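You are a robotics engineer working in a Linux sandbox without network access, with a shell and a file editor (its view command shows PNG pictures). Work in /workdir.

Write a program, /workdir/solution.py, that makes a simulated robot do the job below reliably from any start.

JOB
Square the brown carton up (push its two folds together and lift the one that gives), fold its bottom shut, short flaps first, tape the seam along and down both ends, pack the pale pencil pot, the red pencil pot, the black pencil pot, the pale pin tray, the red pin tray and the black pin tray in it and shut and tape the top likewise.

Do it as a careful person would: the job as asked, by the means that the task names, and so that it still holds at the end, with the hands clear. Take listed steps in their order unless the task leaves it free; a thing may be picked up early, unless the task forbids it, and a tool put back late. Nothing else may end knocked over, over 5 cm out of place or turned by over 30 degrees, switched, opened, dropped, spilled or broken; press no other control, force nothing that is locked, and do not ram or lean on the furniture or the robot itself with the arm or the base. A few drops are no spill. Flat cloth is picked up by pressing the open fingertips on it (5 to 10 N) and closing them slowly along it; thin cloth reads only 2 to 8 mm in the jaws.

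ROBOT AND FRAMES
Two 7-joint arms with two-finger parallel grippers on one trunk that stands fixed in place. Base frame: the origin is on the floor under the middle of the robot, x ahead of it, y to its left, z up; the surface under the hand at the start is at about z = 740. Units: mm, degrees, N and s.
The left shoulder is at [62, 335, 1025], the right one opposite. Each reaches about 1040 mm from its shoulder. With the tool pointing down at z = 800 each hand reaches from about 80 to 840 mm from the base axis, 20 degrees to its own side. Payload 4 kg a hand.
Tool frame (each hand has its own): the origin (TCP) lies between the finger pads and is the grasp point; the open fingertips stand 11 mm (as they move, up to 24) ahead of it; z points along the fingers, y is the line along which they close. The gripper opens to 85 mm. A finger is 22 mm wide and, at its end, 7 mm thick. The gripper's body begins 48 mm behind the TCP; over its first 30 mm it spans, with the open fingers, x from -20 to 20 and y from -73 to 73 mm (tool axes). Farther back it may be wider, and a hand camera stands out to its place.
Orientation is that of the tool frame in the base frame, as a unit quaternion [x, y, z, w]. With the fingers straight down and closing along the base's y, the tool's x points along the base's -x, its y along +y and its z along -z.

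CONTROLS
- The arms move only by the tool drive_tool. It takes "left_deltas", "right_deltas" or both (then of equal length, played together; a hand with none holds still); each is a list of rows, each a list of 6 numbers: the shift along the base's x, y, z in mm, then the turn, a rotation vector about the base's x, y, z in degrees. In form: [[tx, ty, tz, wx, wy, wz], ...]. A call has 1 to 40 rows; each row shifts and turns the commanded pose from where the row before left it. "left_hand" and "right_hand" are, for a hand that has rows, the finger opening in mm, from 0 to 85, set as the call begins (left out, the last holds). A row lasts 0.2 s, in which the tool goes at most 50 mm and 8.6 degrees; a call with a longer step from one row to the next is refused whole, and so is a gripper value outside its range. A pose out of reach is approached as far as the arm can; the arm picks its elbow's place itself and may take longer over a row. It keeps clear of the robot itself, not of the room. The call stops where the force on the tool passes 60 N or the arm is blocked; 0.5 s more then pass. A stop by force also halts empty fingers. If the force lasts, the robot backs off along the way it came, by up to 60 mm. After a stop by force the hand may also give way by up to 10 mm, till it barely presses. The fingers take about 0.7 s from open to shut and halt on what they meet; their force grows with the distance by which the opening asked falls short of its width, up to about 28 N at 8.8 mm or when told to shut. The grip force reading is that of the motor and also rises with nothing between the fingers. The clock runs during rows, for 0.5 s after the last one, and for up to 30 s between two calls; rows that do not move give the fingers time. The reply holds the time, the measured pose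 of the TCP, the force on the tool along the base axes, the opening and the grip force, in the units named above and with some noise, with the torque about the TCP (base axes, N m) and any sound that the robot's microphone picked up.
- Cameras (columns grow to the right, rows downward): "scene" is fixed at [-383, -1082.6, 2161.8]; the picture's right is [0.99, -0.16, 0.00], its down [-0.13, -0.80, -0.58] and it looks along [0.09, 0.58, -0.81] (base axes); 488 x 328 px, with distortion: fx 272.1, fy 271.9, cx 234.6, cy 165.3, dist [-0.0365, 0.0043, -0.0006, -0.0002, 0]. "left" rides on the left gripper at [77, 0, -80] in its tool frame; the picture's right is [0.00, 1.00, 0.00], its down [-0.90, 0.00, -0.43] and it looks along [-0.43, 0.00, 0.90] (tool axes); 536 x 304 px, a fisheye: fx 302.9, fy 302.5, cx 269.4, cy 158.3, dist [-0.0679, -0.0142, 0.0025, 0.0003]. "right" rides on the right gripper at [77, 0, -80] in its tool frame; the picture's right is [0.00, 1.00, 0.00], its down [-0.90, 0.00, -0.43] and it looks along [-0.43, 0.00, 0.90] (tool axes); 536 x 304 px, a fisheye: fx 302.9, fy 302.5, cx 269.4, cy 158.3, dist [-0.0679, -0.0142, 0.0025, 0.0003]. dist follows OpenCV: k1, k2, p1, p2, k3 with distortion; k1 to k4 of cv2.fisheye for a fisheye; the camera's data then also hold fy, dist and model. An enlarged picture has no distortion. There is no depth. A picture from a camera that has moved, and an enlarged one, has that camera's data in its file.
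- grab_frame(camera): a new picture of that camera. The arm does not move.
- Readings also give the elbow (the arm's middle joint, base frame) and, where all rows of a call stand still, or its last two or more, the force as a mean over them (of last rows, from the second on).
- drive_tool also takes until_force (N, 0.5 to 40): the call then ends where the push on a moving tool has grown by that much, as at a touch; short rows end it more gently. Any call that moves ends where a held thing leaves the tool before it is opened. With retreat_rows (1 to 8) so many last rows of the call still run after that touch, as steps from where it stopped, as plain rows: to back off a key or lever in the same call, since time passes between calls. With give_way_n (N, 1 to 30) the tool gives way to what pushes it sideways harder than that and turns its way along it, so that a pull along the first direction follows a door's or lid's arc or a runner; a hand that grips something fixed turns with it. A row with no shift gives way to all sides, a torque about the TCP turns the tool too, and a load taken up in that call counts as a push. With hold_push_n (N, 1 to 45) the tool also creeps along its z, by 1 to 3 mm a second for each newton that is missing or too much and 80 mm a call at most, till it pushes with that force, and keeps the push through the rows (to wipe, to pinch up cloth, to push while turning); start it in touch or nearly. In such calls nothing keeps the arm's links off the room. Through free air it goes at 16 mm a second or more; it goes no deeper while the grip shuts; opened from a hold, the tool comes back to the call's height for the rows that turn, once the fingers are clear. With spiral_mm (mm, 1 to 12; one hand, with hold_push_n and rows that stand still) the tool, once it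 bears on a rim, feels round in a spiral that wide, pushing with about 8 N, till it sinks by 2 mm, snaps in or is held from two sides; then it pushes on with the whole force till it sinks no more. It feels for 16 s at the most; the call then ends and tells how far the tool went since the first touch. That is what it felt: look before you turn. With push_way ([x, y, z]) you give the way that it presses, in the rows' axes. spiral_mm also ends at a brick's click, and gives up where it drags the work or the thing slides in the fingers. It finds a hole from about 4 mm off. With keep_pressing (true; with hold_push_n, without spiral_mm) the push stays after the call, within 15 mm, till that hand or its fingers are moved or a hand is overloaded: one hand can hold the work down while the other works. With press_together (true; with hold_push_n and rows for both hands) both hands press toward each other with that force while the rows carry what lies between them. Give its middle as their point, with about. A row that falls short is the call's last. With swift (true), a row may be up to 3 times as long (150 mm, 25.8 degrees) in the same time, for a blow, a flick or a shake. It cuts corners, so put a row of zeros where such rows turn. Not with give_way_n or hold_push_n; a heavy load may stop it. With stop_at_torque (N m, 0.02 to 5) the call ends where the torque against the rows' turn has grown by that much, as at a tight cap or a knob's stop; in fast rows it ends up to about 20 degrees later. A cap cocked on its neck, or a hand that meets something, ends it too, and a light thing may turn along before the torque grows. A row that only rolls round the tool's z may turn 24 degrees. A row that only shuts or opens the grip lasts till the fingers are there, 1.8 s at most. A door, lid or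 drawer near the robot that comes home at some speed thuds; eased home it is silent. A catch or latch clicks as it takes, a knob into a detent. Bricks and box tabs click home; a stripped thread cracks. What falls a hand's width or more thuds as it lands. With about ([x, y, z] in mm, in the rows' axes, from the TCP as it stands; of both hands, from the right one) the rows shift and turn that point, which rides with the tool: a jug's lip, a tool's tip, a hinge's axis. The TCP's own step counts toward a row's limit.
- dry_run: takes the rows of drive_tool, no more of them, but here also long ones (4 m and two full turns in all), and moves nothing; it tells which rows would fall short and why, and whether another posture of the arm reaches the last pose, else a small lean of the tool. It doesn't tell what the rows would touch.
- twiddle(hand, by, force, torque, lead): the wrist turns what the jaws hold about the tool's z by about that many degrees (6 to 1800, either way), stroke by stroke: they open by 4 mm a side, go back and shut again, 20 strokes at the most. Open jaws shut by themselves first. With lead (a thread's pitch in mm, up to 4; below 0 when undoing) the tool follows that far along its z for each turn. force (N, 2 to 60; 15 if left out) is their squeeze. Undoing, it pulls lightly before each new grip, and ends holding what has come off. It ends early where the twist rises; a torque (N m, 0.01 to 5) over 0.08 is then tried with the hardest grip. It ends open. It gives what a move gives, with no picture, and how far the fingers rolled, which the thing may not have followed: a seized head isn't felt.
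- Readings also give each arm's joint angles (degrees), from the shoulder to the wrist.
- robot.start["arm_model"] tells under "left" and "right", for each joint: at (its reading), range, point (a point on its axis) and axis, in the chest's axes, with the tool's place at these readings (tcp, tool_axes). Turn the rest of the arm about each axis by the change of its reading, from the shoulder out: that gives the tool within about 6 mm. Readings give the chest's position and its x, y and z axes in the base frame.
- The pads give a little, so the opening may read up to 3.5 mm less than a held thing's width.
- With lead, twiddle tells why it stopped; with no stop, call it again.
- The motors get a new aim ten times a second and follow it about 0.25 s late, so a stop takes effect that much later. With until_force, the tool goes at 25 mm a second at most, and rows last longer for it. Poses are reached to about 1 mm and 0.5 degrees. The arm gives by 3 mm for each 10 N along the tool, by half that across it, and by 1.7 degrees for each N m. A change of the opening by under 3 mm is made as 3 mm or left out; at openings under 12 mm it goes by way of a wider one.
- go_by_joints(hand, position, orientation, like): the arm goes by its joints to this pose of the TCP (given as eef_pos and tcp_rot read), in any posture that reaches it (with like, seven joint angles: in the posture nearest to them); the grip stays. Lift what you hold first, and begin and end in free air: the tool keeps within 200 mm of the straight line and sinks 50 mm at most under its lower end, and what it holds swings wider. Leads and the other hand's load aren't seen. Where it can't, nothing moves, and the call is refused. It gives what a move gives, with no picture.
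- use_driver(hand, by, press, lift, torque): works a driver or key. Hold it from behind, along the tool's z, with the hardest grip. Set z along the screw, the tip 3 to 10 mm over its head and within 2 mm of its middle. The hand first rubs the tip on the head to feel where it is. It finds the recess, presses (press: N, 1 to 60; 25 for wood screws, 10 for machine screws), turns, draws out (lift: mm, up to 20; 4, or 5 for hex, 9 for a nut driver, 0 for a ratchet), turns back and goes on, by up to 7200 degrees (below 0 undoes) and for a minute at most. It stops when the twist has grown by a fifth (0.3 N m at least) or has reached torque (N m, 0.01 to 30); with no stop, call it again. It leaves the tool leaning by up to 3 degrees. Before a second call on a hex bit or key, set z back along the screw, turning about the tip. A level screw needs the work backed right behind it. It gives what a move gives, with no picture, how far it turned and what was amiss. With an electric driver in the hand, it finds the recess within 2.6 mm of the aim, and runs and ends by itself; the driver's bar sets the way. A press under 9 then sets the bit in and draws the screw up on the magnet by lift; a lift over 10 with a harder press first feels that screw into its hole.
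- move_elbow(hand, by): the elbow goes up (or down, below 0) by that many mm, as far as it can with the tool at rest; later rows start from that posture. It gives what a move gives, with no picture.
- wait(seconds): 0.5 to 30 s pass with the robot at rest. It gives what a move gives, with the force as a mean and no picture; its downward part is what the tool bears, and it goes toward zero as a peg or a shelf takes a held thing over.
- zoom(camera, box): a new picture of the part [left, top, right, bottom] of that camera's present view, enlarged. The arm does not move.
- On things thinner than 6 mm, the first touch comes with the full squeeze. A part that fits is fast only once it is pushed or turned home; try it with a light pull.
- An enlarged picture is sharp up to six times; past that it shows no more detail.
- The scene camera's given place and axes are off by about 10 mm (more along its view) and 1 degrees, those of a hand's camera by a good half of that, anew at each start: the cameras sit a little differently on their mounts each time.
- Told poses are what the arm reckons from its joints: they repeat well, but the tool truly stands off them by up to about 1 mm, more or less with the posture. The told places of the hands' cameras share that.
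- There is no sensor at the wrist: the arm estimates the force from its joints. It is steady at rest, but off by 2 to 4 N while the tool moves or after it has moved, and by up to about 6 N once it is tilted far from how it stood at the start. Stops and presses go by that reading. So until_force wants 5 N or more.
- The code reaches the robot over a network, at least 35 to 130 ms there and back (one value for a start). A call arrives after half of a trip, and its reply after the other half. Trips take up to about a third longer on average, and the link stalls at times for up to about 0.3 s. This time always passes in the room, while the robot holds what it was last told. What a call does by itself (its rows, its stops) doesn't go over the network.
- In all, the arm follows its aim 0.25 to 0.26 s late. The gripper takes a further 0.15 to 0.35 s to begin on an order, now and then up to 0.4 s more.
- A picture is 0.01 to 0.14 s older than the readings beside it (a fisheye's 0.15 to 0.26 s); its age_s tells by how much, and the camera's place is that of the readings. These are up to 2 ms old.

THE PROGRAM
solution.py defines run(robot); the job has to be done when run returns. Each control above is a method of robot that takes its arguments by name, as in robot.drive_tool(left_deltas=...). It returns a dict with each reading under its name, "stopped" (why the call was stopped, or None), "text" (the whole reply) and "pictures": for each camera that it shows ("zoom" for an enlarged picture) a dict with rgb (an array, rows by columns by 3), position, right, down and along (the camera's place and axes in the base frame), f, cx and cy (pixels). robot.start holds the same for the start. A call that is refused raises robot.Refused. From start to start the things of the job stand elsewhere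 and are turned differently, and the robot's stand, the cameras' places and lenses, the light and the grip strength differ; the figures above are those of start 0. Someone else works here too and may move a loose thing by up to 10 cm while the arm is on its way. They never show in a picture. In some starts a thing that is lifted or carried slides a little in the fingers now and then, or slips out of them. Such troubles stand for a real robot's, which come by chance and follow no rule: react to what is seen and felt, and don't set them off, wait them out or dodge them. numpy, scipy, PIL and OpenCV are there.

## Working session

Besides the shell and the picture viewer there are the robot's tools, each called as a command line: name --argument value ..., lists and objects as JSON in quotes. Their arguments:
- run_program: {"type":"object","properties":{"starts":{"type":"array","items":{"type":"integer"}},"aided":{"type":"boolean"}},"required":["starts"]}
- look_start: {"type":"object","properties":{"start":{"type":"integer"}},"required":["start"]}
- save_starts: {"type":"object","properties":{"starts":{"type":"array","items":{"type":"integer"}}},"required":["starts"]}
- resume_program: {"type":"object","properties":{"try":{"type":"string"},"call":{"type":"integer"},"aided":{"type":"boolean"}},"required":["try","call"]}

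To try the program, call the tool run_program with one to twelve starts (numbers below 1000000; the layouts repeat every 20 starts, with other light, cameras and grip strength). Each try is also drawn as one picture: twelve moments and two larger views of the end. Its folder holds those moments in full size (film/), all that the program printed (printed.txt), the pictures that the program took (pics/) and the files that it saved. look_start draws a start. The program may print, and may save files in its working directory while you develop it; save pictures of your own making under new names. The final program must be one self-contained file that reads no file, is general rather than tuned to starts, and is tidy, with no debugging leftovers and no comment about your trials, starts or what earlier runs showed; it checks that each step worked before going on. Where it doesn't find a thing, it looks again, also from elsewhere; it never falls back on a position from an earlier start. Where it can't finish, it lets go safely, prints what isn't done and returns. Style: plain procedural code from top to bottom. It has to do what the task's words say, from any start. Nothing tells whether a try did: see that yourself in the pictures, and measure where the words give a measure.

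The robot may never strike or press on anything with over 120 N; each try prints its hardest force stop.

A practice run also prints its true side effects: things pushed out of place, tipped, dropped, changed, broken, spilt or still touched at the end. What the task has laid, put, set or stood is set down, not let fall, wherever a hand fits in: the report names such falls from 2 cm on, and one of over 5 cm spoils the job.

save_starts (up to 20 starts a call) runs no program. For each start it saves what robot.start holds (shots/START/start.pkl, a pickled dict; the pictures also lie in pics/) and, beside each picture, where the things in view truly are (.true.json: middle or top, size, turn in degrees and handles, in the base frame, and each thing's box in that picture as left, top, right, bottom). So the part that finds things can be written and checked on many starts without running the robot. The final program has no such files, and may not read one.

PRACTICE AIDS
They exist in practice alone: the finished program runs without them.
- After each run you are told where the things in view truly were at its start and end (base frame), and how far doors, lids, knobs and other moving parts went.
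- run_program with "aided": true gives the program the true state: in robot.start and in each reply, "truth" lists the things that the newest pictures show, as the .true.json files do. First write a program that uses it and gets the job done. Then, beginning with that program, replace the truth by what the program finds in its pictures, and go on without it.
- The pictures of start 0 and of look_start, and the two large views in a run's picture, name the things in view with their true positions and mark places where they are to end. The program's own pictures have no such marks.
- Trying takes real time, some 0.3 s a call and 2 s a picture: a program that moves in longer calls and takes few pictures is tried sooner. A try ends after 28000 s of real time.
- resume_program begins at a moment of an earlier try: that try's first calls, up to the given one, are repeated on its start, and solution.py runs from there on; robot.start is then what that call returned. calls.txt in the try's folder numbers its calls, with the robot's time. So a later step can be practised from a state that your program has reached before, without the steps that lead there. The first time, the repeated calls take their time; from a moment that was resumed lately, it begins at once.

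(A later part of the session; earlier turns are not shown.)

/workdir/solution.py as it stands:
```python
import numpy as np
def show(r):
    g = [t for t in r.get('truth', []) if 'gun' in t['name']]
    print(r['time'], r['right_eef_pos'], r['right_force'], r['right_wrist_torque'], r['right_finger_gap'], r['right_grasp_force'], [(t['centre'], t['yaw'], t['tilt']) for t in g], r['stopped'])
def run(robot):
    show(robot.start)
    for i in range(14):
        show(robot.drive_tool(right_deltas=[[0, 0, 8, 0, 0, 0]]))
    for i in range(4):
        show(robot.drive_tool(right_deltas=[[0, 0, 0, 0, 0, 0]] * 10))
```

```bash
cd /workdir; ls; wc -l s/*.py; cp -r s s_bak10; cat w/ed.py; cat w/fin.py; cat w/mk.py
```

```text
pics
runs
s
s_bak1
s_bak2
s_bak3
s_bak4
s_bak5
s_bak6
s_bak7
s_bak8
s_bak9
shots
solution.py
start0
w
  132 s/a_head.py
  247 s/b_move.py
  338 s/c_see.py
  477 s/d_plan.py
   82 s/dev.py
  739 s/e_job.py
 2015 total
import re
def F(f): return '/workdir/s/'+{'a':'a_head','b':'b_move','c':'c_see','d':'d_plan','e':'e_job','v':'dev'}[f]+'.py'
def sub(f,a,b):
    s=open(F(f)).read(); assert s.count(a)==1,(f,a,s.count(a)); open(F(f),'w').write(s.replace(a,b))
def subfn(f,name,new):
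    s=open(F(f)).read(); i=s.index('\ndef %s('%name)+1; m=re.search(r'\n\n\n(?=\S)',s[i:]); j=i+m.start() if m else len(s.rstrip('\n'))
    new=new.strip('\n')
    open(F(f),'w').write(s[:i]+new+s[j:] if new else s[:i]+s[j+3:])
import re
src=''.join(open(f'/workdir/s/{f}.py').read() for f in ('a_head','b_move','c_see','d_plan','e_job'))
src=re.sub(r'^ *report\(.*\n','',src,flags=re.M)
compile(src,'s','exec'); open('/workdir/solution.py','w').write(src); print(len(src.splitlines()),'lines')
import sys,glob,re,os
# [SNAP=fn,fn] mk.py LAST            : from the start up to step LAST
# mk.py LAST RUN FIRST  : resume from the state that RUN saved before step FIRST
src=''.join(open(f'/workdir/s/{f}.py').read() for f in ('a_head','b_move','c_see','d_plan','e_job','dev'))
last=int(sys.argv[1]); state='';first=0
if len(sys.argv)>2:
    d=glob.glob(f'/workdir/runs/{sys.argv[2]}*')[0]; first=int(sys.argv[3]); t,state=open(f'{d}/state{first:02d}.txt').read().split('\n')
    print(d,'time',t); L=open(d+'/calls.txt').read().splitlines()
    print('\n'.join(l[:110] for l in L if re.search(r'\b%s\b'%re.escape(t),l[:40])))
snap=[s for s in os.environ.get('SNAP','').split(',') if s]
open('/workdir/solution.py','w').write(src+f'\nSTATE={state!r}\nFIRST={os.environ.get("FIRST",first)}\nLAST={last}\nSNAP={snap!r}\nMISHAPS={os.environ.get("MISHAPS",4)}\nPATCH={os.environ.get("PATCH","")!r}\n')
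compile(open('/workdir/solution.py').read(),'s','exec')
```

```bash
cd /workdir; cat s/a_head.py s/b_move.py
```

```text
"""Square a flat carton up, tape its bottom, pack six things in it and tape its top.

Units are mm, degrees and N in the robot's base frame. A pose is (position, rotation matrix).
The carton's own axes are u (along the seam, from its left end to its right end), v (across
the seam, away from the robot) and UP.
"""
from bisect import insort
from contextlib import suppress
from itertools import product
from types import SimpleNamespace

import cv2
import numpy as np
from scipy.optimize import least_squares
from scipy.spatial import ConvexHull
from scipy.spatial.transform import Rotation

HANDS = ('left', 'right')
SIDE = {'left': -1, 'right': 1}        # the end of the carton, along u, that each hand works at
UP = np.array([0.0, 0.0, 1.0])
TABLE = 740.0
SHOULDER = {'left': np.array([60.0, 332, 1025]), 'right': np.array([60.0, -332, 1025])}
WRIST, REACH = 310, 715                # the wrist's distance behind the TCP, and at most from the shoulder
TABLE_TOP = np.array([[0, 0, 1, -TABLE]])
MAST = np.array([-60.0, 0.0])          # the post that stands behind and between the arms

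POT, TRAY = (52, 52, 70), (80, 52, 34)
ITEMS = {'pale pencil pot': POT, 'red pencil pot': POT, 'black pencil pot': POT,
         'pale pin tray': TRAY, 'red pin tray': TRAY, 'black pin tray': TRAY}

# The carton's outer half sizes, and the length of its flaps.
HALF_LENGTH, HALF_WIDTH, HALF_HEIGHT, FLAP = 113.0, 83.0, 48.0, 82.0
SURE, GLIMPSED = 0.6, 0.4              # the share of an outline that pictures must bear out
STYLES = list(product((58, 48), (25, 40, 55, 70, 85)))   # how a hand may lean and roll on the carton's end
SPREAD = 66                            # the fingers' gap as they press on the carton's end
SQUARED = ('lying carton', 'inverted carton', 'upright carton')

# The tape gun's own frame: x from the handle to the nose, z along the roll's axle.
GUN_HEIGHT = TABLE + 29
ROLLER = np.array([141.5, -50.5, 0.0])
HUB = np.array([37.5, 8.5, 25.0])
GUN_POSTURE = np.array([55, -55, 80, 100, -160, -55, -130])   # taken up so, it tapes within the joints' limits
HANDLE_END = np.array([-128.0, -17, 2])
LEG = 46                               # how far a strip of tape runs down each end of the carton

# The ways in which a thing that has fallen may lie, as rotation vectors from upright.
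ON_SIDE, ON_LONG_SIDE, UPSIDE_DOWN = (0, 90, 0), (90, 0, 0), (0, 180, 0)
LIES = {'tape gun': [(180, 0, 0), (90, -5, 5), (-89, -16, -16)]}
LIES.update({name: [ON_SIDE] + [ON_LONG_SIDE] * (size is TRAY) for name, size in ITEMS.items()})

# A hand camera in its tool's frame: place, and axes right, down, along as columns.
CAMERA_AT = np.array([77.0, 0.0, -80.0])
CAMERA_AXES = np.array([[0, 1, 0], [-0.9027, 0, -0.4302], [-0.4302, 0, 0.9027]]).T

now = SimpleNamespace()                # the robot, its last readings and what is known of the scene


class Failed(Exception):
    """A step has not worked."""


class OutOfReach(Failed):
    """An arm has not got to a pose."""


# ---------------------------------------------------------------- geometry

def sin(degrees):
    return np.sin(np.radians(degrees))


def cos(degrees):
    return np.cos(np.radians(degrees))


def unit(vector):
    return np.asarray(vector, float) / np.linalg.norm(vector)


def turn(axis, degrees):
    return Rotation.from_rotvec(unit(axis) * degrees, degrees=True).as_matrix()


def spin(rotation_vector):
    return Rotation.from_rotvec(rotation_vector, degrees=True).as_matrix()


def turn_between(first, second):
    return Rotation.from_matrix(second @ first.T).as_rotvec(degrees=True)


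def heading(yaw):
    """The level axes u and v of a thing that is turned by yaw."""
    return np.array([cos(yaw), sin(yaw), 0.0]), np.array([-sin(yaw), cos(yaw), 0.0])


def tool_axes(fingers, camera_side):
    """The tool's rotation, from the way its fingers point and the side its camera is on."""
    z = unit(fingers)
    x = unit(camera_side - z * (camera_side @ z))
    return np.column_stack([x, np.cross(z, x), z])


def shifted(pose, shift):
    return pose[0] + shift, pose[1]


def block(x, y, z):
    return np.array(list(product(x, y, z)), float)


def drum(x, y, radius, z):
    angles = np.arange(0, 360, 15)
    return np.array([(x + radius * cos(a), y + radius * sin(a), h) for a in angles for h in z])


def tip_reach(gap):
    """How far the fingertips stand ahead of the TCP."""
    return np.interp(gap, [0, 40, 50, 70, 85], [24, 22.7, 22.3, 17, 11])


def hand_blocks(gap):
    """The hand's bulk in the tool frame: fingers, body, camera and wrist."""
    tip, inner = tip_reach(gap), gap / 2
    blocks = []
    for s in (-1, 1):
        blocks += [block((-11, 11), (s * inner, s * (inner + 8)), (tip - 24, tip)),
                   block((-14, 14), (s * inner, s * (inner + 15)), (tip - 40, tip - 24)),
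                   block((-20, 20), (s * inner, s * min(73, inner + 36)), (tip - 56, tip - 40)),
                   block((-20, 20), (0, s * min(73, inner + 62)), (-85, tip - 56))]
    return blocks + [block((-36, 36), (-36, 36), (-135, -75)), block((-56, 99), (-18, 18), (-124, -86)),
                     block((-40, 78), (-47, 47), (-160, -135)), block((-44, 44), (-44, 44), (-330, -160))]


# ---------------------------------------------------------------- the arms' kinematics

def read_arms(start):
    chest = np.array(start['chest position'])
    now.arm = {}
    for hand in HANDS:
        model = start['arm_model'][hand]
        axes = np.array([unit(axis) for axis in model['axis']])
        now.arm[hand] = SimpleNamespace(
            at=np.array(model['at']), range=np.array(model['range']), points=np.array(model['point']) + chest,
            axes=axes, cross=[np.cross(np.eye(3), axis) for axis in axes], tcp=np.array(model['tcp']) + chest,
            tool=Rotation.from_matrix(np.array(model['tool_axes']).T).as_matrix())


def forward(hand, postures):
    """For each posture: the tool's position and rotation, and the joints' points and axes."""
    arm, points, axes = now.arm[hand], [], []
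    sines, cosines = sin(postures - arm.at)[..., None, None], cos(postures - arm.at)[..., None, None]
    rotation, shift = np.tile(np.eye(3), (len(postures), 1, 1)), 0
    for i, cross in enumerate(arm.cross):
        points.append(rotation @ arm.points[i] + shift)
        axes.append(rotation @ arm.axes[i])
        rotation = rotation @ (np.eye(3) + sines[:, i] * cross + (1 - cosines[:, i]) * (cross @ cross))
        shift = points[i] - rotation @ arm.points[i]
    return rotation @ arm.tcp + shift, rotation @ arm.tool, np.stack(points, 1), np.stack(axes, 1)


def inverse(hand, postures, pose, rounds):
    """Bend each posture toward the pose. Returns them, how far each misses it, and the elbows."""
    for _ in range(rounds):
        position, rotation, points, axes = forward(hand, postures)
        error = np.hstack([pose[0] - position,
                           300 * Rotation.from_matrix(pose[1] @ rotation.transpose(0, 2, 1)).as_rotvec()])
        miss = np.linalg.norm(error, axis=1)
        if miss.max() < 0.5:
            break
        levers = np.concatenate([np.cross(axes, position[:, None] - points), 300 * axes], axis=2)
        error *= np.minimum(1, 120 / (miss + 1e-9))[:, None]
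        step = levers @ np.linalg.solve(levers.transpose(0, 2, 1) @ levers + 100 * np.eye(6), error[..., None])
        postures = postures + np.degrees(step[..., 0])
    return postures, miss, points[:, 3]


def in_steps(path, step, swing):
    poses = path[:1]
    for position, rotation in path[1:]:
        start, rotation_vector = poses[-1], turn_between(poses[-1][1], rotation)
        count = int(max(np.linalg.norm(position - start[0]) / step, np.linalg.norm(rotation_vector) / swing)) + 1
        poses += [(start[0] + (position - start[0]) * k / count, spin(rotation_vector * k / count) @ start[1])
                  for k in range(1, count + 1)]
    return poses


def strain(hand, postures, path):
    """How awkward the path is from each posture: joint limits, reach and the elbow's place, each at its worst."""
    worst, limits = 0, now.arm[hand].range
    for pose in in_steps(path, 70, 18):
        postures, miss, elbow = inverse(hand, postures, pose, 5)
        room = np.minimum(postures - limits[:, 0], limits[:, 1] - postures)
        worst = np.maximum(worst, np.column_stack([
            np.maximum(0, 22 - room) ** 2 / 50, np.minimum(miss, 100) * (miss > 1), (postures[:, 2] / 120) ** 2,
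            (np.maximum(0, 1150 - elbow[:, 2]) / 50) ** 2 + (1450 - elbow[:, 2]) / 300,
            (np.maximum(0, 200 + SIDE[hand] * elbow[:, 1]) / 90) ** 2,
            (np.maximum(0, 220 - np.linalg.norm(elbow[:, :2] - MAST, axis=1)) / 25) ** 2]))
    return worst.sum(1)


def postures_for(hand, path):
    """Joint angles to begin the path with, and the strain of each."""
    bearing = SIDE[hand] * np.degrees(np.arctan2(path[0][0][1] + SIDE[hand] * 330, path[0][0][0] - 60))
    seeds = np.array([[bearing + 0.8 * swivel, 30, swivel, 90, twist, 70, 0]
                      for swivel in range(-90, 91, 20) for twist in (0, 90, -90)], float)
    postures, miss, _ = inverse(hand, seeds, path[0], 35)
    postures, limits = postures[miss < 1], now.arm[hand].range
    for joint in (1, 5):               # the shoulder and the wrist can each bend the other way
        flipped = postures.copy()
        flipped[:, joint] *= -1
        flipped[:, [joint - 1, joint + 1]] += 180
        postures = (np.vstack([postures, flipped]) + 180) % 360 - 180
    postures = postures[((postures > limits[:, 0]) & (postures < limits[:, 1])).all(1)]
    if not len(postures):
        return now.arm[hand].at[None], np.array([200.0])
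    postures = postures[np.unique((postures / 12).round(), axis=0, return_index=True)[1]]
    return postures, strain(hand, postures, path)


def least_strain(hand, path):
    return postures_for(hand, path)[1].min()


def sweep(hand, first, last):
    """The tool's positions and rotations as the joints turn evenly from one posture to another."""
    return forward(hand, np.linspace(first, last, 25))[:2]


def detour(hand, first, last):
    """The cost of going by the joints: how far they turn, and how far the tool swings."""
    return np.abs(last - first).max() / 200 + np.linalg.norm(np.diff(sweep(hand, first, last)[0], axis=0), axis=1).sum() / 500


# ---------------------------------------------------------------- moving

def command(control, **arguments):
    now.last = getattr(now.robot, control)(**arguments)
    return now.last['stopped']


def pose_of(hand):
    return np.array(now.last[hand + '_eef_pos'], float), Rotation.from_quat(now.last[hand + '_tcp_rot']).as_matrix()


def joints_of(hand):
    return np.array(now.last[hand + '_joint angles'], float)


def gap_of(hand):
    return now.last[hand + '_finger_gap']


def force_on(hand):
    return np.array(now.last[hand + '_force'], float)


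def check_hold():
    """Fingers that have come shut have lost what they held."""
    if now.held and gap_of(now.holder) < (12 if now.held == 'tape gun' else 1.5):
        now.lost, now.held, now.lost_at = now.held, None, pose_of(now.holder)[0]
        raise Failed(f'the {now.lost} has slipped out of the fingers')


def rows_to(ways, step, swing):
    """Rows that take the hands through their waypoints together, and the waypoint of each row."""
    rows, legs, at = {hand: [] for hand in ways}, [], dict(now.aim)
    for leg, poses in enumerate(zip(*ways.values())):
        deltas = [np.r_[pose[0] - at[hand][0], turn_between(at[hand][1], pose[1])] for hand, pose in zip(ways, poses)]
        count = int(max(max(np.linalg.norm(d[:3]) / step, np.linalg.norm(d[3:]) / swing) for d in deltas)) + 1
        for hand, delta in zip(ways, deltas):
            rows[hand] += [(delta / count).tolist()] * count
        legs += [leg] * count
        at = dict(zip(ways, poses))
    return rows, legs


def move(ways, gaps={}, step=45, swing=8, rest=0, give=6, touch=None):
    """Drive the hands through their waypoints; they must end within give mm of the last.
    With touch they stop where they meet that force, and the result tells if they did."""
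    rows, legs = rows_to(ways, step, swing)
    options = {hand + '_hand': gap for hand, gap in gaps.items()} | ({'until_force': touch} if touch else {})
    for first in range(0, len(legs) + rest, 40):
        began = now.last['time']
        stopped = command('drive_tool', **options,
                          **{hand + '_deltas': (rows[hand] + [[0] * 6] * rest)[first:first + 40] for hand in ways})
        if stopped:
            now.aim.update({hand: pose_of(hand) for hand in (ways if 'left the tool' in stopped else HANDS)})
        check_hold()
        if stopped and 'left the tool' in stopped:
            leg = legs[min(first + max(0, int((now.last['time'] - began - 1) / 0.2)), len(legs) - 1)]
            return move({hand: way[leg:] for hand, way in ways.items()}, gaps, step, swing, rest, give, touch)
        if stopped and touch:
            return True
        if stopped:
            raise Failed(stopped)
    missed = []
    for hand, way in ways.items():
        position, rotation = pose_of(hand)
        if np.linalg.norm(position - way[-1][0]) > give or np.linalg.norm(turn_between(rotation, way[-1][1])) > give / 2:
            missed.append(hand)
        now.aim[hand] = (position, rotation) if hand in missed or 'out of reach' in now.last['text'] else way[-1]
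    if missed:
        raise OutOfReach(f'the {missed[0]} hand did not get where it should')
    return False


def descend(ways, step=5):
    """Move on to where nothing should be in the way."""
    if move(ways, step=step, rest=1, touch=8):
        raise Failed('something is in the way of the fingers')


def set_fingers(hand, gap):
    move({hand: [now.aim[hand]]}, {hand: gap}, rest=6, give=20)


def raised(hand, pose, height):
    """The pose lifted to the height, and drawn toward the shoulder where the arm would not reach it there."""
    if pose[0][2] >= height:
        return pose
    pose = shifted(pose, UP * (height - pose[0][2]))
    wrist = pose[0] - WRIST * pose[1][:, 2] - SHOULDER[hand]
    level = wrist * [1, 1, 0]
    return shifted(pose, -unit(level) * max(0, np.linalg.norm(level) - np.sqrt(max(0, REACH ** 2 - wrist[2] ** 2))))


def go_by_joints(hand, pose, posture):
    """Go to the pose in that posture. Returns whether the arm has found a way."""
    try:
        stopped = command('go_by_joints', hand=hand, position=pose[0].tolist(), like=posture.tolist(),
                          orientation=Rotation.from_matrix(pose[1]).as_quat().tolist())
    except now.robot.Refused:
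        return False
    now.aim[hand] = pose_of(hand)
    check_hold()
    if stopped:
        raise Failed(stopped)
    return True


def change_posture(hand, pose, postures):
    """Go to the pose in the first posture that there is a way to, if need be by way of open space."""
    if not any(go_by_joints(hand, pose, posture) for posture in postures):
        open_space = np.array([400.0, -400 * SIDE[hand], 1220]), pose[1]
        if go_by_joints(hand, open_space, postures[0]):
            go_by_joints(hand, pose, postures[0])


def travel(paths, gap=None, height=1090, like=None, give=6, slack=0):
    """Take the hands over everything to the start of their paths, in postures that suit the rest,
    and near the posture like, if that is given."""
    move({hand: [raised(hand, now.aim[hand], height)] for hand in paths}, give=np.inf)
    for hand, path in paths.items():
        path, present = [raised(hand, path[0], height)] + path, joints_of(hand)
        postures, costs = postures_for(hand, path)
        costs += [detour(hand, present, posture) for posture in postures]
        if like is not None:
            costs += np.abs(postures - like).max(1) / 4
        if like is not None or strain(hand, present[None], [now.aim[hand]] + path)[0] > costs.min() + slack:
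            change_posture(hand, path[0], [postures[i] for i in costs.argsort()[:5] if costs[i] < costs.min() + 3])
    try:
        move({hand: [raised(hand, path[0], height), path[0]] for hand, path in paths.items()},
             {hand: gap for hand in paths if gap is not None and not (now.held and hand == now.holder)}, rest=1, give=give)
    except OutOfReach:
        if slack < 0:
            raise
        travel(paths, gap, height, like, give, -np.inf)


def other(hand):
    return HANDS[hand == 'left']


def stand_by(hand):
    """Take the hand out of the other's way."""
    pose = np.array([340.0, -700 * SIDE[hand], 1100]), tool_axes(-UP, np.array([1.0, 0, 0]))
    if np.linalg.norm(now.aim[hand][0] - pose[0]) > 20:
        travel({hand: [pose]})
```

```bash
cd /workdir; cat s/c_see.py
```

```text
# ---------------------------------------------------------------- shapes of the things
# A shape is a list of convex solids, each given by its corner points. A thing's place is
# x, y and yaw. For the squared carton its skew and the angles of its eight flaps follow,
# for a thing that has fallen over the way it lies.

def carton_frame(name, place):
    """The squared carton's middle and its axes: u, across the seam, and along the tube."""
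    u, v = heading(place[2])
    if name == 'lying carton':
        return np.array([*place[:2], TABLE + 3 + 80 * cos(place[3])]), np.column_stack([u, UP, -v])
    height = HALF_HEIGHT + (FLAP - 1 if name == 'inverted carton' else 2)
    return np.array([*place[:2], TABLE + height]), np.column_stack([u, v, UP])


def carton_shape(name, place):
    middle, axes = carton_frame(name, place)
    u, across, tube = axes.T
    across, end = across * cos(place[3]) + u * sin(place[3]), u * cos(place[3]) - across * sin(place[3])
    solids = [middle + block((-HALF_LENGTH, HALF_LENGTH), (-HALF_WIDTH, HALF_WIDTH),
                             (-HALF_HEIGHT, HALF_HEIGHT)) @ np.array([u, across, tube])]
    walls = [(s * HALF_LENGTH * u, s * end, 77 * across, -4) for s in (-1, 1)]
    walls += [(s * HALF_WIDTH * across, s * axes[:, 1], 108 * u, 0) for s in (-1, 1)]
    for angle, (way, (wall, out, half, drop)) in zip(place[4:], product((tube, -tube), walls)):
        flap = FLAP * (way * cos(angle) - out * sin(angle))
        solids.append(middle + wall + way * (HALF_HEIGHT + drop)
                      + block((-1, 1), (0, 1), (-3, 0)) @ np.array([half, flap, out * cos(angle) + way * sin(angle)]))
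    return solids


def shape(name, place):
    if name in ITEMS:
        length, width, height = ITEMS[name]
        solids = [block((-length / 2, length / 2), (-width / 2, width / 2), (0, height))]
    elif name == 'flat carton':
        solids = [block((-190, 190), (-46, 46), (0, 9)), block((-187, 187), (-129, 129), (0, 9))]
    elif name == 'tape gun':
        solids = [drum(*HUB[:2], 54, (5, 53)), block((-153, -23), (-28, -6), (15, 43)),
                  drum(*ROLLER[:2], 12, (4, 54))]
    elif name == 'leaflet':
        solids = [np.vstack([block((-210, 210), (-97, 97), (0,)), block((-210, 210), (0,), (265,))])]
    else:
        return carton_shape(name, place)
    if len(place) > 3:
        solids = [(solid - np.vstack(solids)[:, 2].mean() * UP) @ spin(place[3:]).T for solid in solids]
        solids = [solid - np.vstack(solids)[:, 2].min() * UP for solid in solids]
    return [solid @ turn(UP, place[2]).T + [*place[:2], TABLE] for solid in solids]


def others(*names):
    return {name: place for name, place in now.places.items() if name not in names}


def carton():
    """The name that the carton goes by, as it now lies or stands."""
    return next(name for name in now.places if 'carton' in name)


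# ---------------------------------------------------------------- pictures

def ramp(value, low, high):
    return np.clip((value - low) / (high - low), 0, 1)


def read_picture(hand, picture, hands):
    """A picture with its colours taken relative to the table's, and the hands masked out."""
    rgb = picture['rgb'].astype(np.float32) + 2
    red, green, blue = rgb.transpose(2, 0, 1)
    table = (green > 1.2 * red) & (blue > 1.08 * red) & (green > 40)
    if table.mean() > 0.1 or hand not in now.table_colour:
        now.table_colour[hand] = np.median(rgb[table], axis=0)
    rgb /= now.table_colour[hand]
    red, green, blue = cv2.GaussianBlur(rgb, (0, 0), 0.6).transpose(2, 0, 1)
    shot = SimpleNamespace(hand=hand, hands=hands, picture=picture, rgb=rgb, warm=np.log(2 * red / (green + blue)),
                           yellow=np.log(green / blue), light=np.log((red + green + blue) / 3), solids=None)
    hidden = np.zeros(rgb.shape[:2], np.uint8)
    eye, axes = camera(shot)
    for name, ((position, rotation), gap) in hands.items():
        for solid in hand_blocks(gap) + (now.load if now.held and name == now.holder else []):
            corners = solid @ rotation.T + position
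            ahead = (corners - eye) @ axes[:, 2] > 15
            if ahead.sum() >= 4:
                cv2.fillConvexPoly(hidden, cv2.convexHull(project(shot, corners[ahead]).astype(np.int32)), 1)
    shot.clear = 1 - cv2.dilate(hidden, np.ones((15, 15))).astype(np.float32)
    return shot


def camera(shot, mount=None):
    """The camera's place and axes, put right by the error of its mount."""
    mount = now.mount[shot.hand] if mount is None else mount
    axes = np.column_stack([shot.picture[k] for k in ('right', 'down', 'along')])
    return shot.picture['position'] + axes @ mount[:3], axes @ spin(mount[3:])


def project(shot, points, mount=None):
    eye, axes = camera(shot, mount)
    lens, local = shot.picture, (points - eye) @ axes
    radius = np.hypot(local[..., 0], local[..., 1]) + 1e-9
    angle = np.minimum(np.arctan2(radius, local[..., 2]), 1.4)
    bent = angle * np.polyval([*lens['dist'][::-1], 1], angle ** 2)
    return local[..., :2] * (bent / radius)[..., None] * [lens['f'], lens['fy']] + [lens['cx'], lens['cy']]


def sample(image, pixels):
    return cv2.remap(np.asarray(image, np.float32), pixels.astype(np.float32), None, cv2.INTER_LINEAR)


def colour_of(name, shot):
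    """How much each pixel looks like the thing, from 0 to 1."""
    warm, light = shot.warm, shot.light
    if name == 'table':
        return ramp(warm, 0.32, 0.2) * ramp(shot.yellow, -0.2, -0.12)
    if name == 'leaflet':
        return ramp(warm, 0.22, 0.3) * ramp(warm, 0.55, 0.45) * ramp(light, 0.1, 0.35)
    if name == 'tape gun':
        return ramp(warm, 0.85, 1.0)
    if 'carton' in name:
        return ramp(warm, 0.5, 0.62) * ramp(warm, 1.15, 0.95)
    if 'red' in name:
        return ramp(warm, 0.85, 1.1) * ramp(shot.yellow, 0.65, 0.5)
    if 'pale' in name:
        return ramp(warm, 0.35, 0.48) * ramp(warm, 0.8, 0.68) * ramp(light, 0.05, 0.4)
    return ramp(warm, 0.28, 0.42) * ramp(warm, 1.0, 0.8) * ramp(light, -0.1, -0.4)


# ---------------------------------------------------------------- finding things

def level_map(shots, name, height, middle, span, cell):
    """A level cut through the scene: the colour's mean and its greatest value over the shots."""
    steps = np.arange(-span, span + cell / 2, cell)
    grid = np.stack(np.broadcast_arrays(middle[0] + steps[None], middle[1] + steps[:, None], height), -1)
    pixels = [project(shot, grid) for shot in shots]
    seen = np.array([sample(shot.clear, p) for shot, p in zip(shots, pixels)])
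    values = seen * [sample(colour_of(name, shot), p) for shot, p in zip(shots, pixels)]
    return values.sum(0) / np.maximum(seen.sum(0), 1), values.max(0), grid


def search(name, shots, guess, span, swing):
    """Rough places of a thing, best first: its colour along its rim, with the table round it."""
    cell, rim = (2.5, 3) if name in ITEMS else (4, 3)
    solids = shape(name, np.r_[0, 0, 0, guess[3:]])
    solids = solids[:1] if name in SQUARED else solids
    height = TABLE if name == 'leaflet' else np.mean([solid[:, 2].max() for solid in solids])
    radius = int(np.linalg.norm(np.vstack(solids)[:, :2], axis=1).max() / cell) + 7
    colour, _, grid = level_map(shots, name, height, guess, span + radius * cell, cell)
    _, table, _ = level_map(shots, 'table', height, guess, span + radius * cell, cell)
    if name == now.lost:
        for solid in [solid for thing in others(name).items() for solid in shape(*thing)]:
            cv2.fillConvexPoly(colour, cv2.convexHull(((solid - grid[0, 0])[:, :2] / cell).astype(np.int32)), 0)
    found = []
    for yaw in guess[2] + np.arange(-swing, swing + 1, 10 if name in ITEMS else 3):
        mask = np.zeros((2 * radius + 1,) * 2, np.uint8)
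        for solid in solids:
            corners = (solid @ turn(UP, yaw).T)[:, :2] / cell + radius
            cv2.fillConvexPoly(mask, cv2.convexHull(np.round(corners * 16).astype(np.int32)), 1, shift=4)
        inner = mask - cv2.erode(mask, None, iterations=rim)
        outer = cv2.dilate(mask, None, iterations=4) - cv2.dilate(mask, None, iterations=1)
        inside, outside = [cv2.matchTemplate(image.astype(np.float32), (band / band.sum()).astype(np.float32),
                                             cv2.TM_CCORR) for image, band in ((colour, inner), (table, outer))]
        score = inside * (0.2 + outside)
        row, column = np.unravel_index(score.argmax(), score.shape)
        found.append((score.max(), np.r_[grid[row + radius, column + radius, :2], yaw, guess[3:]]))
    found.sort(key=lambda entry: -entry[0])
    places = []
    for score, place in found:
        if score >= 0.65 * found[0][0] and all(np.abs(place - other).max() > 20 for other in places):
            places.append(place)
    return places[:3]


def outline(solids, shot):
    """Points on the silhouette, as weights of the solids' corners, and its outward normals."""
    corners = np.vstack(solids)
    eye, axes = camera(shot)
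    ahead = unit(corners.mean(0) - eye)
    local = (corners - eye) @ tool_axes(ahead, axes[:, 0])
    flat = local[:, :2] / np.maximum(local[:, 2:], 20) * shot.picture['f']
    starts = np.cumsum([0] + [len(solid) for solid in solids])
    rings = [a + cv2.convexHull(flat[a:b].astype(np.float32), returnPoints=False)[:, 0]
             for a, b in zip(starts, starts[1:])]
    first, second = np.concatenate(rings), np.concatenate([np.roll(ring, -1) for ring in rings])
    counts = np.maximum(1, np.linalg.norm(flat[second] - flat[first], axis=1) / 5).astype(int)
    share = np.concatenate([(np.arange(n) + 0.5) / n for n in counts])[:, None]
    first, second = np.repeat(first, counts), np.repeat(second, counts)
    weights = np.eye(len(corners))[first] * (1 - share) + np.eye(len(corners))[second] * share
    along = flat[second] - flat[first]
    beyond = weights @ flat + 2 * along[:, ::-1] * [1, -1] / (np.linalg.norm(along, axis=1)[:, None] + 1e-9)
    free = np.ones(len(weights), bool)
    for ring in rings:
        edges, offsets = flat[np.roll(ring, -1)] - flat[ring], beyond[:, None] - flat[ring]
        free &= (edges[:, 0] * offsets[..., 1] - edges[:, 1] * offsets[..., 0] < 0).any(1)
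    points = weights[free] @ corners
    along = project(shot, points + 0.01 * (corners[second] - corners[first])[free]) - project(shot, points)
    return weights[free], along[:, ::-1] * [1, -1] / (np.linalg.norm(along, axis=1)[:, None] + 1e-9)


def find_edges(shot, inside, pixels, normals, reach):
    """Where, along each normal, the thing gives way to its background (nan: nowhere near)."""
    steps = np.arange(-reach - 3, reach + 3.1, 0.5)
    lines = pixels[:, None] + steps[:, None] * normals[:, None]
    thing, clear = sample(inside, lines) > 0, sample(shot.clear, lines) > 0.99
    crossing = thing[:, 2:-7] & thing[:, 4:-5] & ~thing[:, 5:-4] & ~thing[:, 9:] & clear[:, :-9] & clear[:, 9:]
    rough = steps[4:-5][np.where(crossing, np.abs(steps[4:-5]), np.inf).argmin(1)] + 0.25
    rgb = sample(shot.rgb, lines)
    change = np.gradient(rgb.mean(2), axis=1) ** 2 + 4 * np.gradient(rgb[..., 0] - rgb[..., 1:].mean(2), axis=1) ** 2
    weight = change ** 1.5 * (np.abs(steps - rough[:, None]) < 2.6) + 1e-12
    middle = len(steps) // 2
    telling = clear[:, middle] & (crossing.any(1) | ~thing[:, middle - 5])
    return np.where(crossing.any(1), weight @ steps / weight.sum(1), np.nan), telling


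def fit(model, guess, spread, shots, reaches=(10, 6, 3), inside=lambda shot: shot.warm - 0.28, mounts=None):
    """Fit a model's silhouette to the shots. Returns its values and how well the shots bear it out."""
    values = np.array(guess, float)
    for reach in reaches:
        matches, near, told, drawn = [], 0, 0, 0
        for shot in shots:
            solids = shot.solids or model(values)
            weights, normals = outline(solids, shot)
            pixels = project(shot, weights @ np.vstack(solids))
            closeness = max(1, 500 / np.linalg.norm(np.vstack(solids).mean(0) - camera(shot)[0]))
            offsets, telling = find_edges(shot, inside(shot), pixels, normals, round(reach * closeness))
            good = np.isfinite(offsets)
            matches.append((shot, weights[good], normals[good], (pixels + offsets[:, None] * normals)[good]))
            near += (np.abs(offsets[good]) < 1.5 * closeness).sum()
            told += telling.sum()
            drawn += (sample(shot.clear, pixels[None]) > 0.99).sum()

        def misses(trial):
            corners = np.vstack(model(trial))
            errors = np.concatenate([((project(shot, w @ (np.vstack(shot.solids) if shot.solids else corners),
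                                               mounts and trial[mounts[shot.hand]]) - edge) * n).sum(1)
                                     for shot, w, n, edge in matches])
            soft = reach / 4
            return np.r_[np.sign(errors) * soft * np.sqrt(np.log1p((errors / soft) ** 2)) / 2, (trial - guess) / spread]

        values = least_squares(misses, values, x_scale=spread, diff_step=None, max_nfev=8).x
        for hand, columns in (mounts or {}).items():
            now.mount[hand] = values[columns]
    return values, near / max(told, 0.3 * drawn, 27)


def spread_of(name, place):
    """How far a thing's place may be from where it is expected."""
    if name in SQUARED:
        return np.array([20, 20, 15, 0.5 if name == 'upright carton' else 8] + [15] * 4 + [3] * 4)
    return np.array([20, 20, 15, 0.3, 0.3, 0.3])[:len(place)]


def locate(name, shots, guess, span=130, swing=45, trusted=True):
    """A thing's place from the shots, and how sure that is: first where it was, then round about."""
    def refine(place):
        place, sure = fit(lambda p: shape(name, p), place, spread_of(name, place), shots, (12, 8, 4, 3))
        place[2] = (place[2] + 180) % 360 - 180
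        return place, sure
    results = [refine(guess)] if trusted else []
    if not results or results[0][1] < 0.75:
        results += [refine(place) for place in search(name, shots, np.array(guess, float), span, swing)]
    return max(results, key=lambda result: result[1])


def in_room_of(thing, name, place):
    """The place, shifted and turned so that its shape takes up the same room as the thing."""
    def middle(name, place):
        corners = np.vstack(shape(name, np.r_[0, 0, 0, place[3:]]))
        return turn(UP, thing[1][2]) @ (corners.min(0) + corners.max(0)) / 2
    return np.r_[thing[1][:2] + (middle(*thing) - middle(name, place))[:2], thing[1][2], place[3:]]


def flap_angles(name, shots):
    """The upper flaps' angles: those at which their free edges stand out best. Edges in line with the hinge
    count for less, and a short flap that does not stand out is taken to be folded in."""
    top, u, v = top_of(name)
    angles, rim = np.arange(-36, 67), np.array([(-1, 25), (-1, FLAP), (0, FLAP), (1, FLAP), (1, 25)])
    edges, found = between(rim[:-1], rim[1:], 16), []
    for out, hinge, half, least in [(-u, -111 * u - 4 * UP, 77 * v, 0.72), (u, 111 * u - 4 * UP, 77 * v, 0.72),
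                                    (-v, -81 * v, 108 * u, 0), (v, 81 * v, 108 * u, 0)]:
        ways, contrasts = np.outer(cos(angles), UP) - np.outer(sin(angles), out), []
        for shot in shots:
            pixels = project(shot, top + hinge + edges[..., :1] * half + edges[..., 1:] * ways[:, None, None])
            along = pixels[:, -1:] - pixels[:, :1]
            across = along[..., ::-1] * [1, -1] / np.linalg.norm(along, axis=-1, keepdims=True)
            first, second = [sample(np.dstack([5 * shot.light, 10 * shot.warm]), side.reshape(len(angles), -1, 2))
                             for side in (pixels - across, pixels + across)]
            change = np.clip(second - first, -1, 1).reshape(pixels.shape).mean(1)
            facing = np.abs(np.cross(ways, unit(half)) @ unit(camera(shot)[0] - top - hinge))
            contrasts.append(np.minimum(np.linalg.norm(change, axis=-1), 1).mean(1) * np.clip(12 * facing, 0.65, 1))
        contrast = np.convolve(np.mean(contrasts, axis=0), [0.25, 0.5, 0.25], 'same')
        found.append(angles[contrast.argmax()] if contrast.max() > least else 88)
    return np.array(found)


def tape_shows(shot, line, across):
    """At which points of the line a strip of tape stands out, by its colour or its sheen."""
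    pixels = project(shot, line[:, None] + np.outer([-10, 10, -48, 48], across))
    warmer, lighter = [sample(image, pixels) @ [0.5, 0.5, -0.5, -0.5] for image in (shot.warm, shot.light)]
    return warmer + np.maximum(lighter, 0) > 0.13


def taped_ends(name, place, shots):
    """How much of the tape's legs each shot shows on the carton's end, next to the flaps that are shut."""
    middle, axes = carton_frame(name, place)
    legs = np.outer(np.linspace(6, 38, 10), axes[:, 2] * (1 if place[4] > 45 else -1))
    return np.array([tape_shows(shot, middle + SIDE[shot.hand] * 112 * axes[:, 0] + legs, axes[:, 1]).mean()
                     for shot in shots])


def of_fingertips(shot):
    """The shot as one of the hand's own fingertips, whose place is known."""
    (position, rotation), gap = shot.hands[shot.hand]
    tips = [block((-11, 11), (s * gap / 2, s * (gap / 2 + 7)), tip_reach(gap) - np.array([14, 0])) for s in (-1, 1)]
    return SimpleNamespace(**vars(shot) | {'clear': np.ones_like(shot.clear),
                                           'solids': [tip @ rotation.T + position for tip in tips]})


def calibrate(shots):
    """Fit the things and both cameras' mounts together, so that all the shots agree."""
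    shots = shots + [of_fingertips(shot) for shot in shots]
    names = [name for name in now.places if name != 'leaflet']
    mounts = {hand: 3 * len(names) + 6 * i + np.arange(6) for i, hand in enumerate(HANDS)}

    def scene(values):
        return [solid for i, name in enumerate(names) for solid in shape(name, values[3 * i:3 * i + 3])]
    guess = np.r_[np.concatenate([now.places[name] for name in names]), now.mount['left'], now.mount['right']]
    spread = np.r_[np.tile([20, 20, 15], len(names)), np.tile([6, 6, 12, 1, 1, 1], 2)]
    values, agreement = fit(scene, guess, spread, shots, (12, 8, 5, 3), mounts=mounts)
    now.places.update({name: values[3 * i:3 * i + 3] for i, name in enumerate(names)})
    return agreement


def table_edges(shots):
    """The lines that bound the table's top."""
    _, seen, grid = level_map(shots, 'table', TABLE, (550, -200), 800, 8)
    _, patches, sizes, _ = cv2.connectedComponentsWithStats(
        cv2.morphologyEx((seen > 0.7).astype(np.uint8), cv2.MORPH_OPEN, np.ones((3, 3))))
    areas = sizes[1:, cv2.CC_STAT_AREA]
    return ConvexHull(grid[np.isin(patches, 1 + np.flatnonzero(areas > 0.15 * areas.max()))][:, :2]).equations
```

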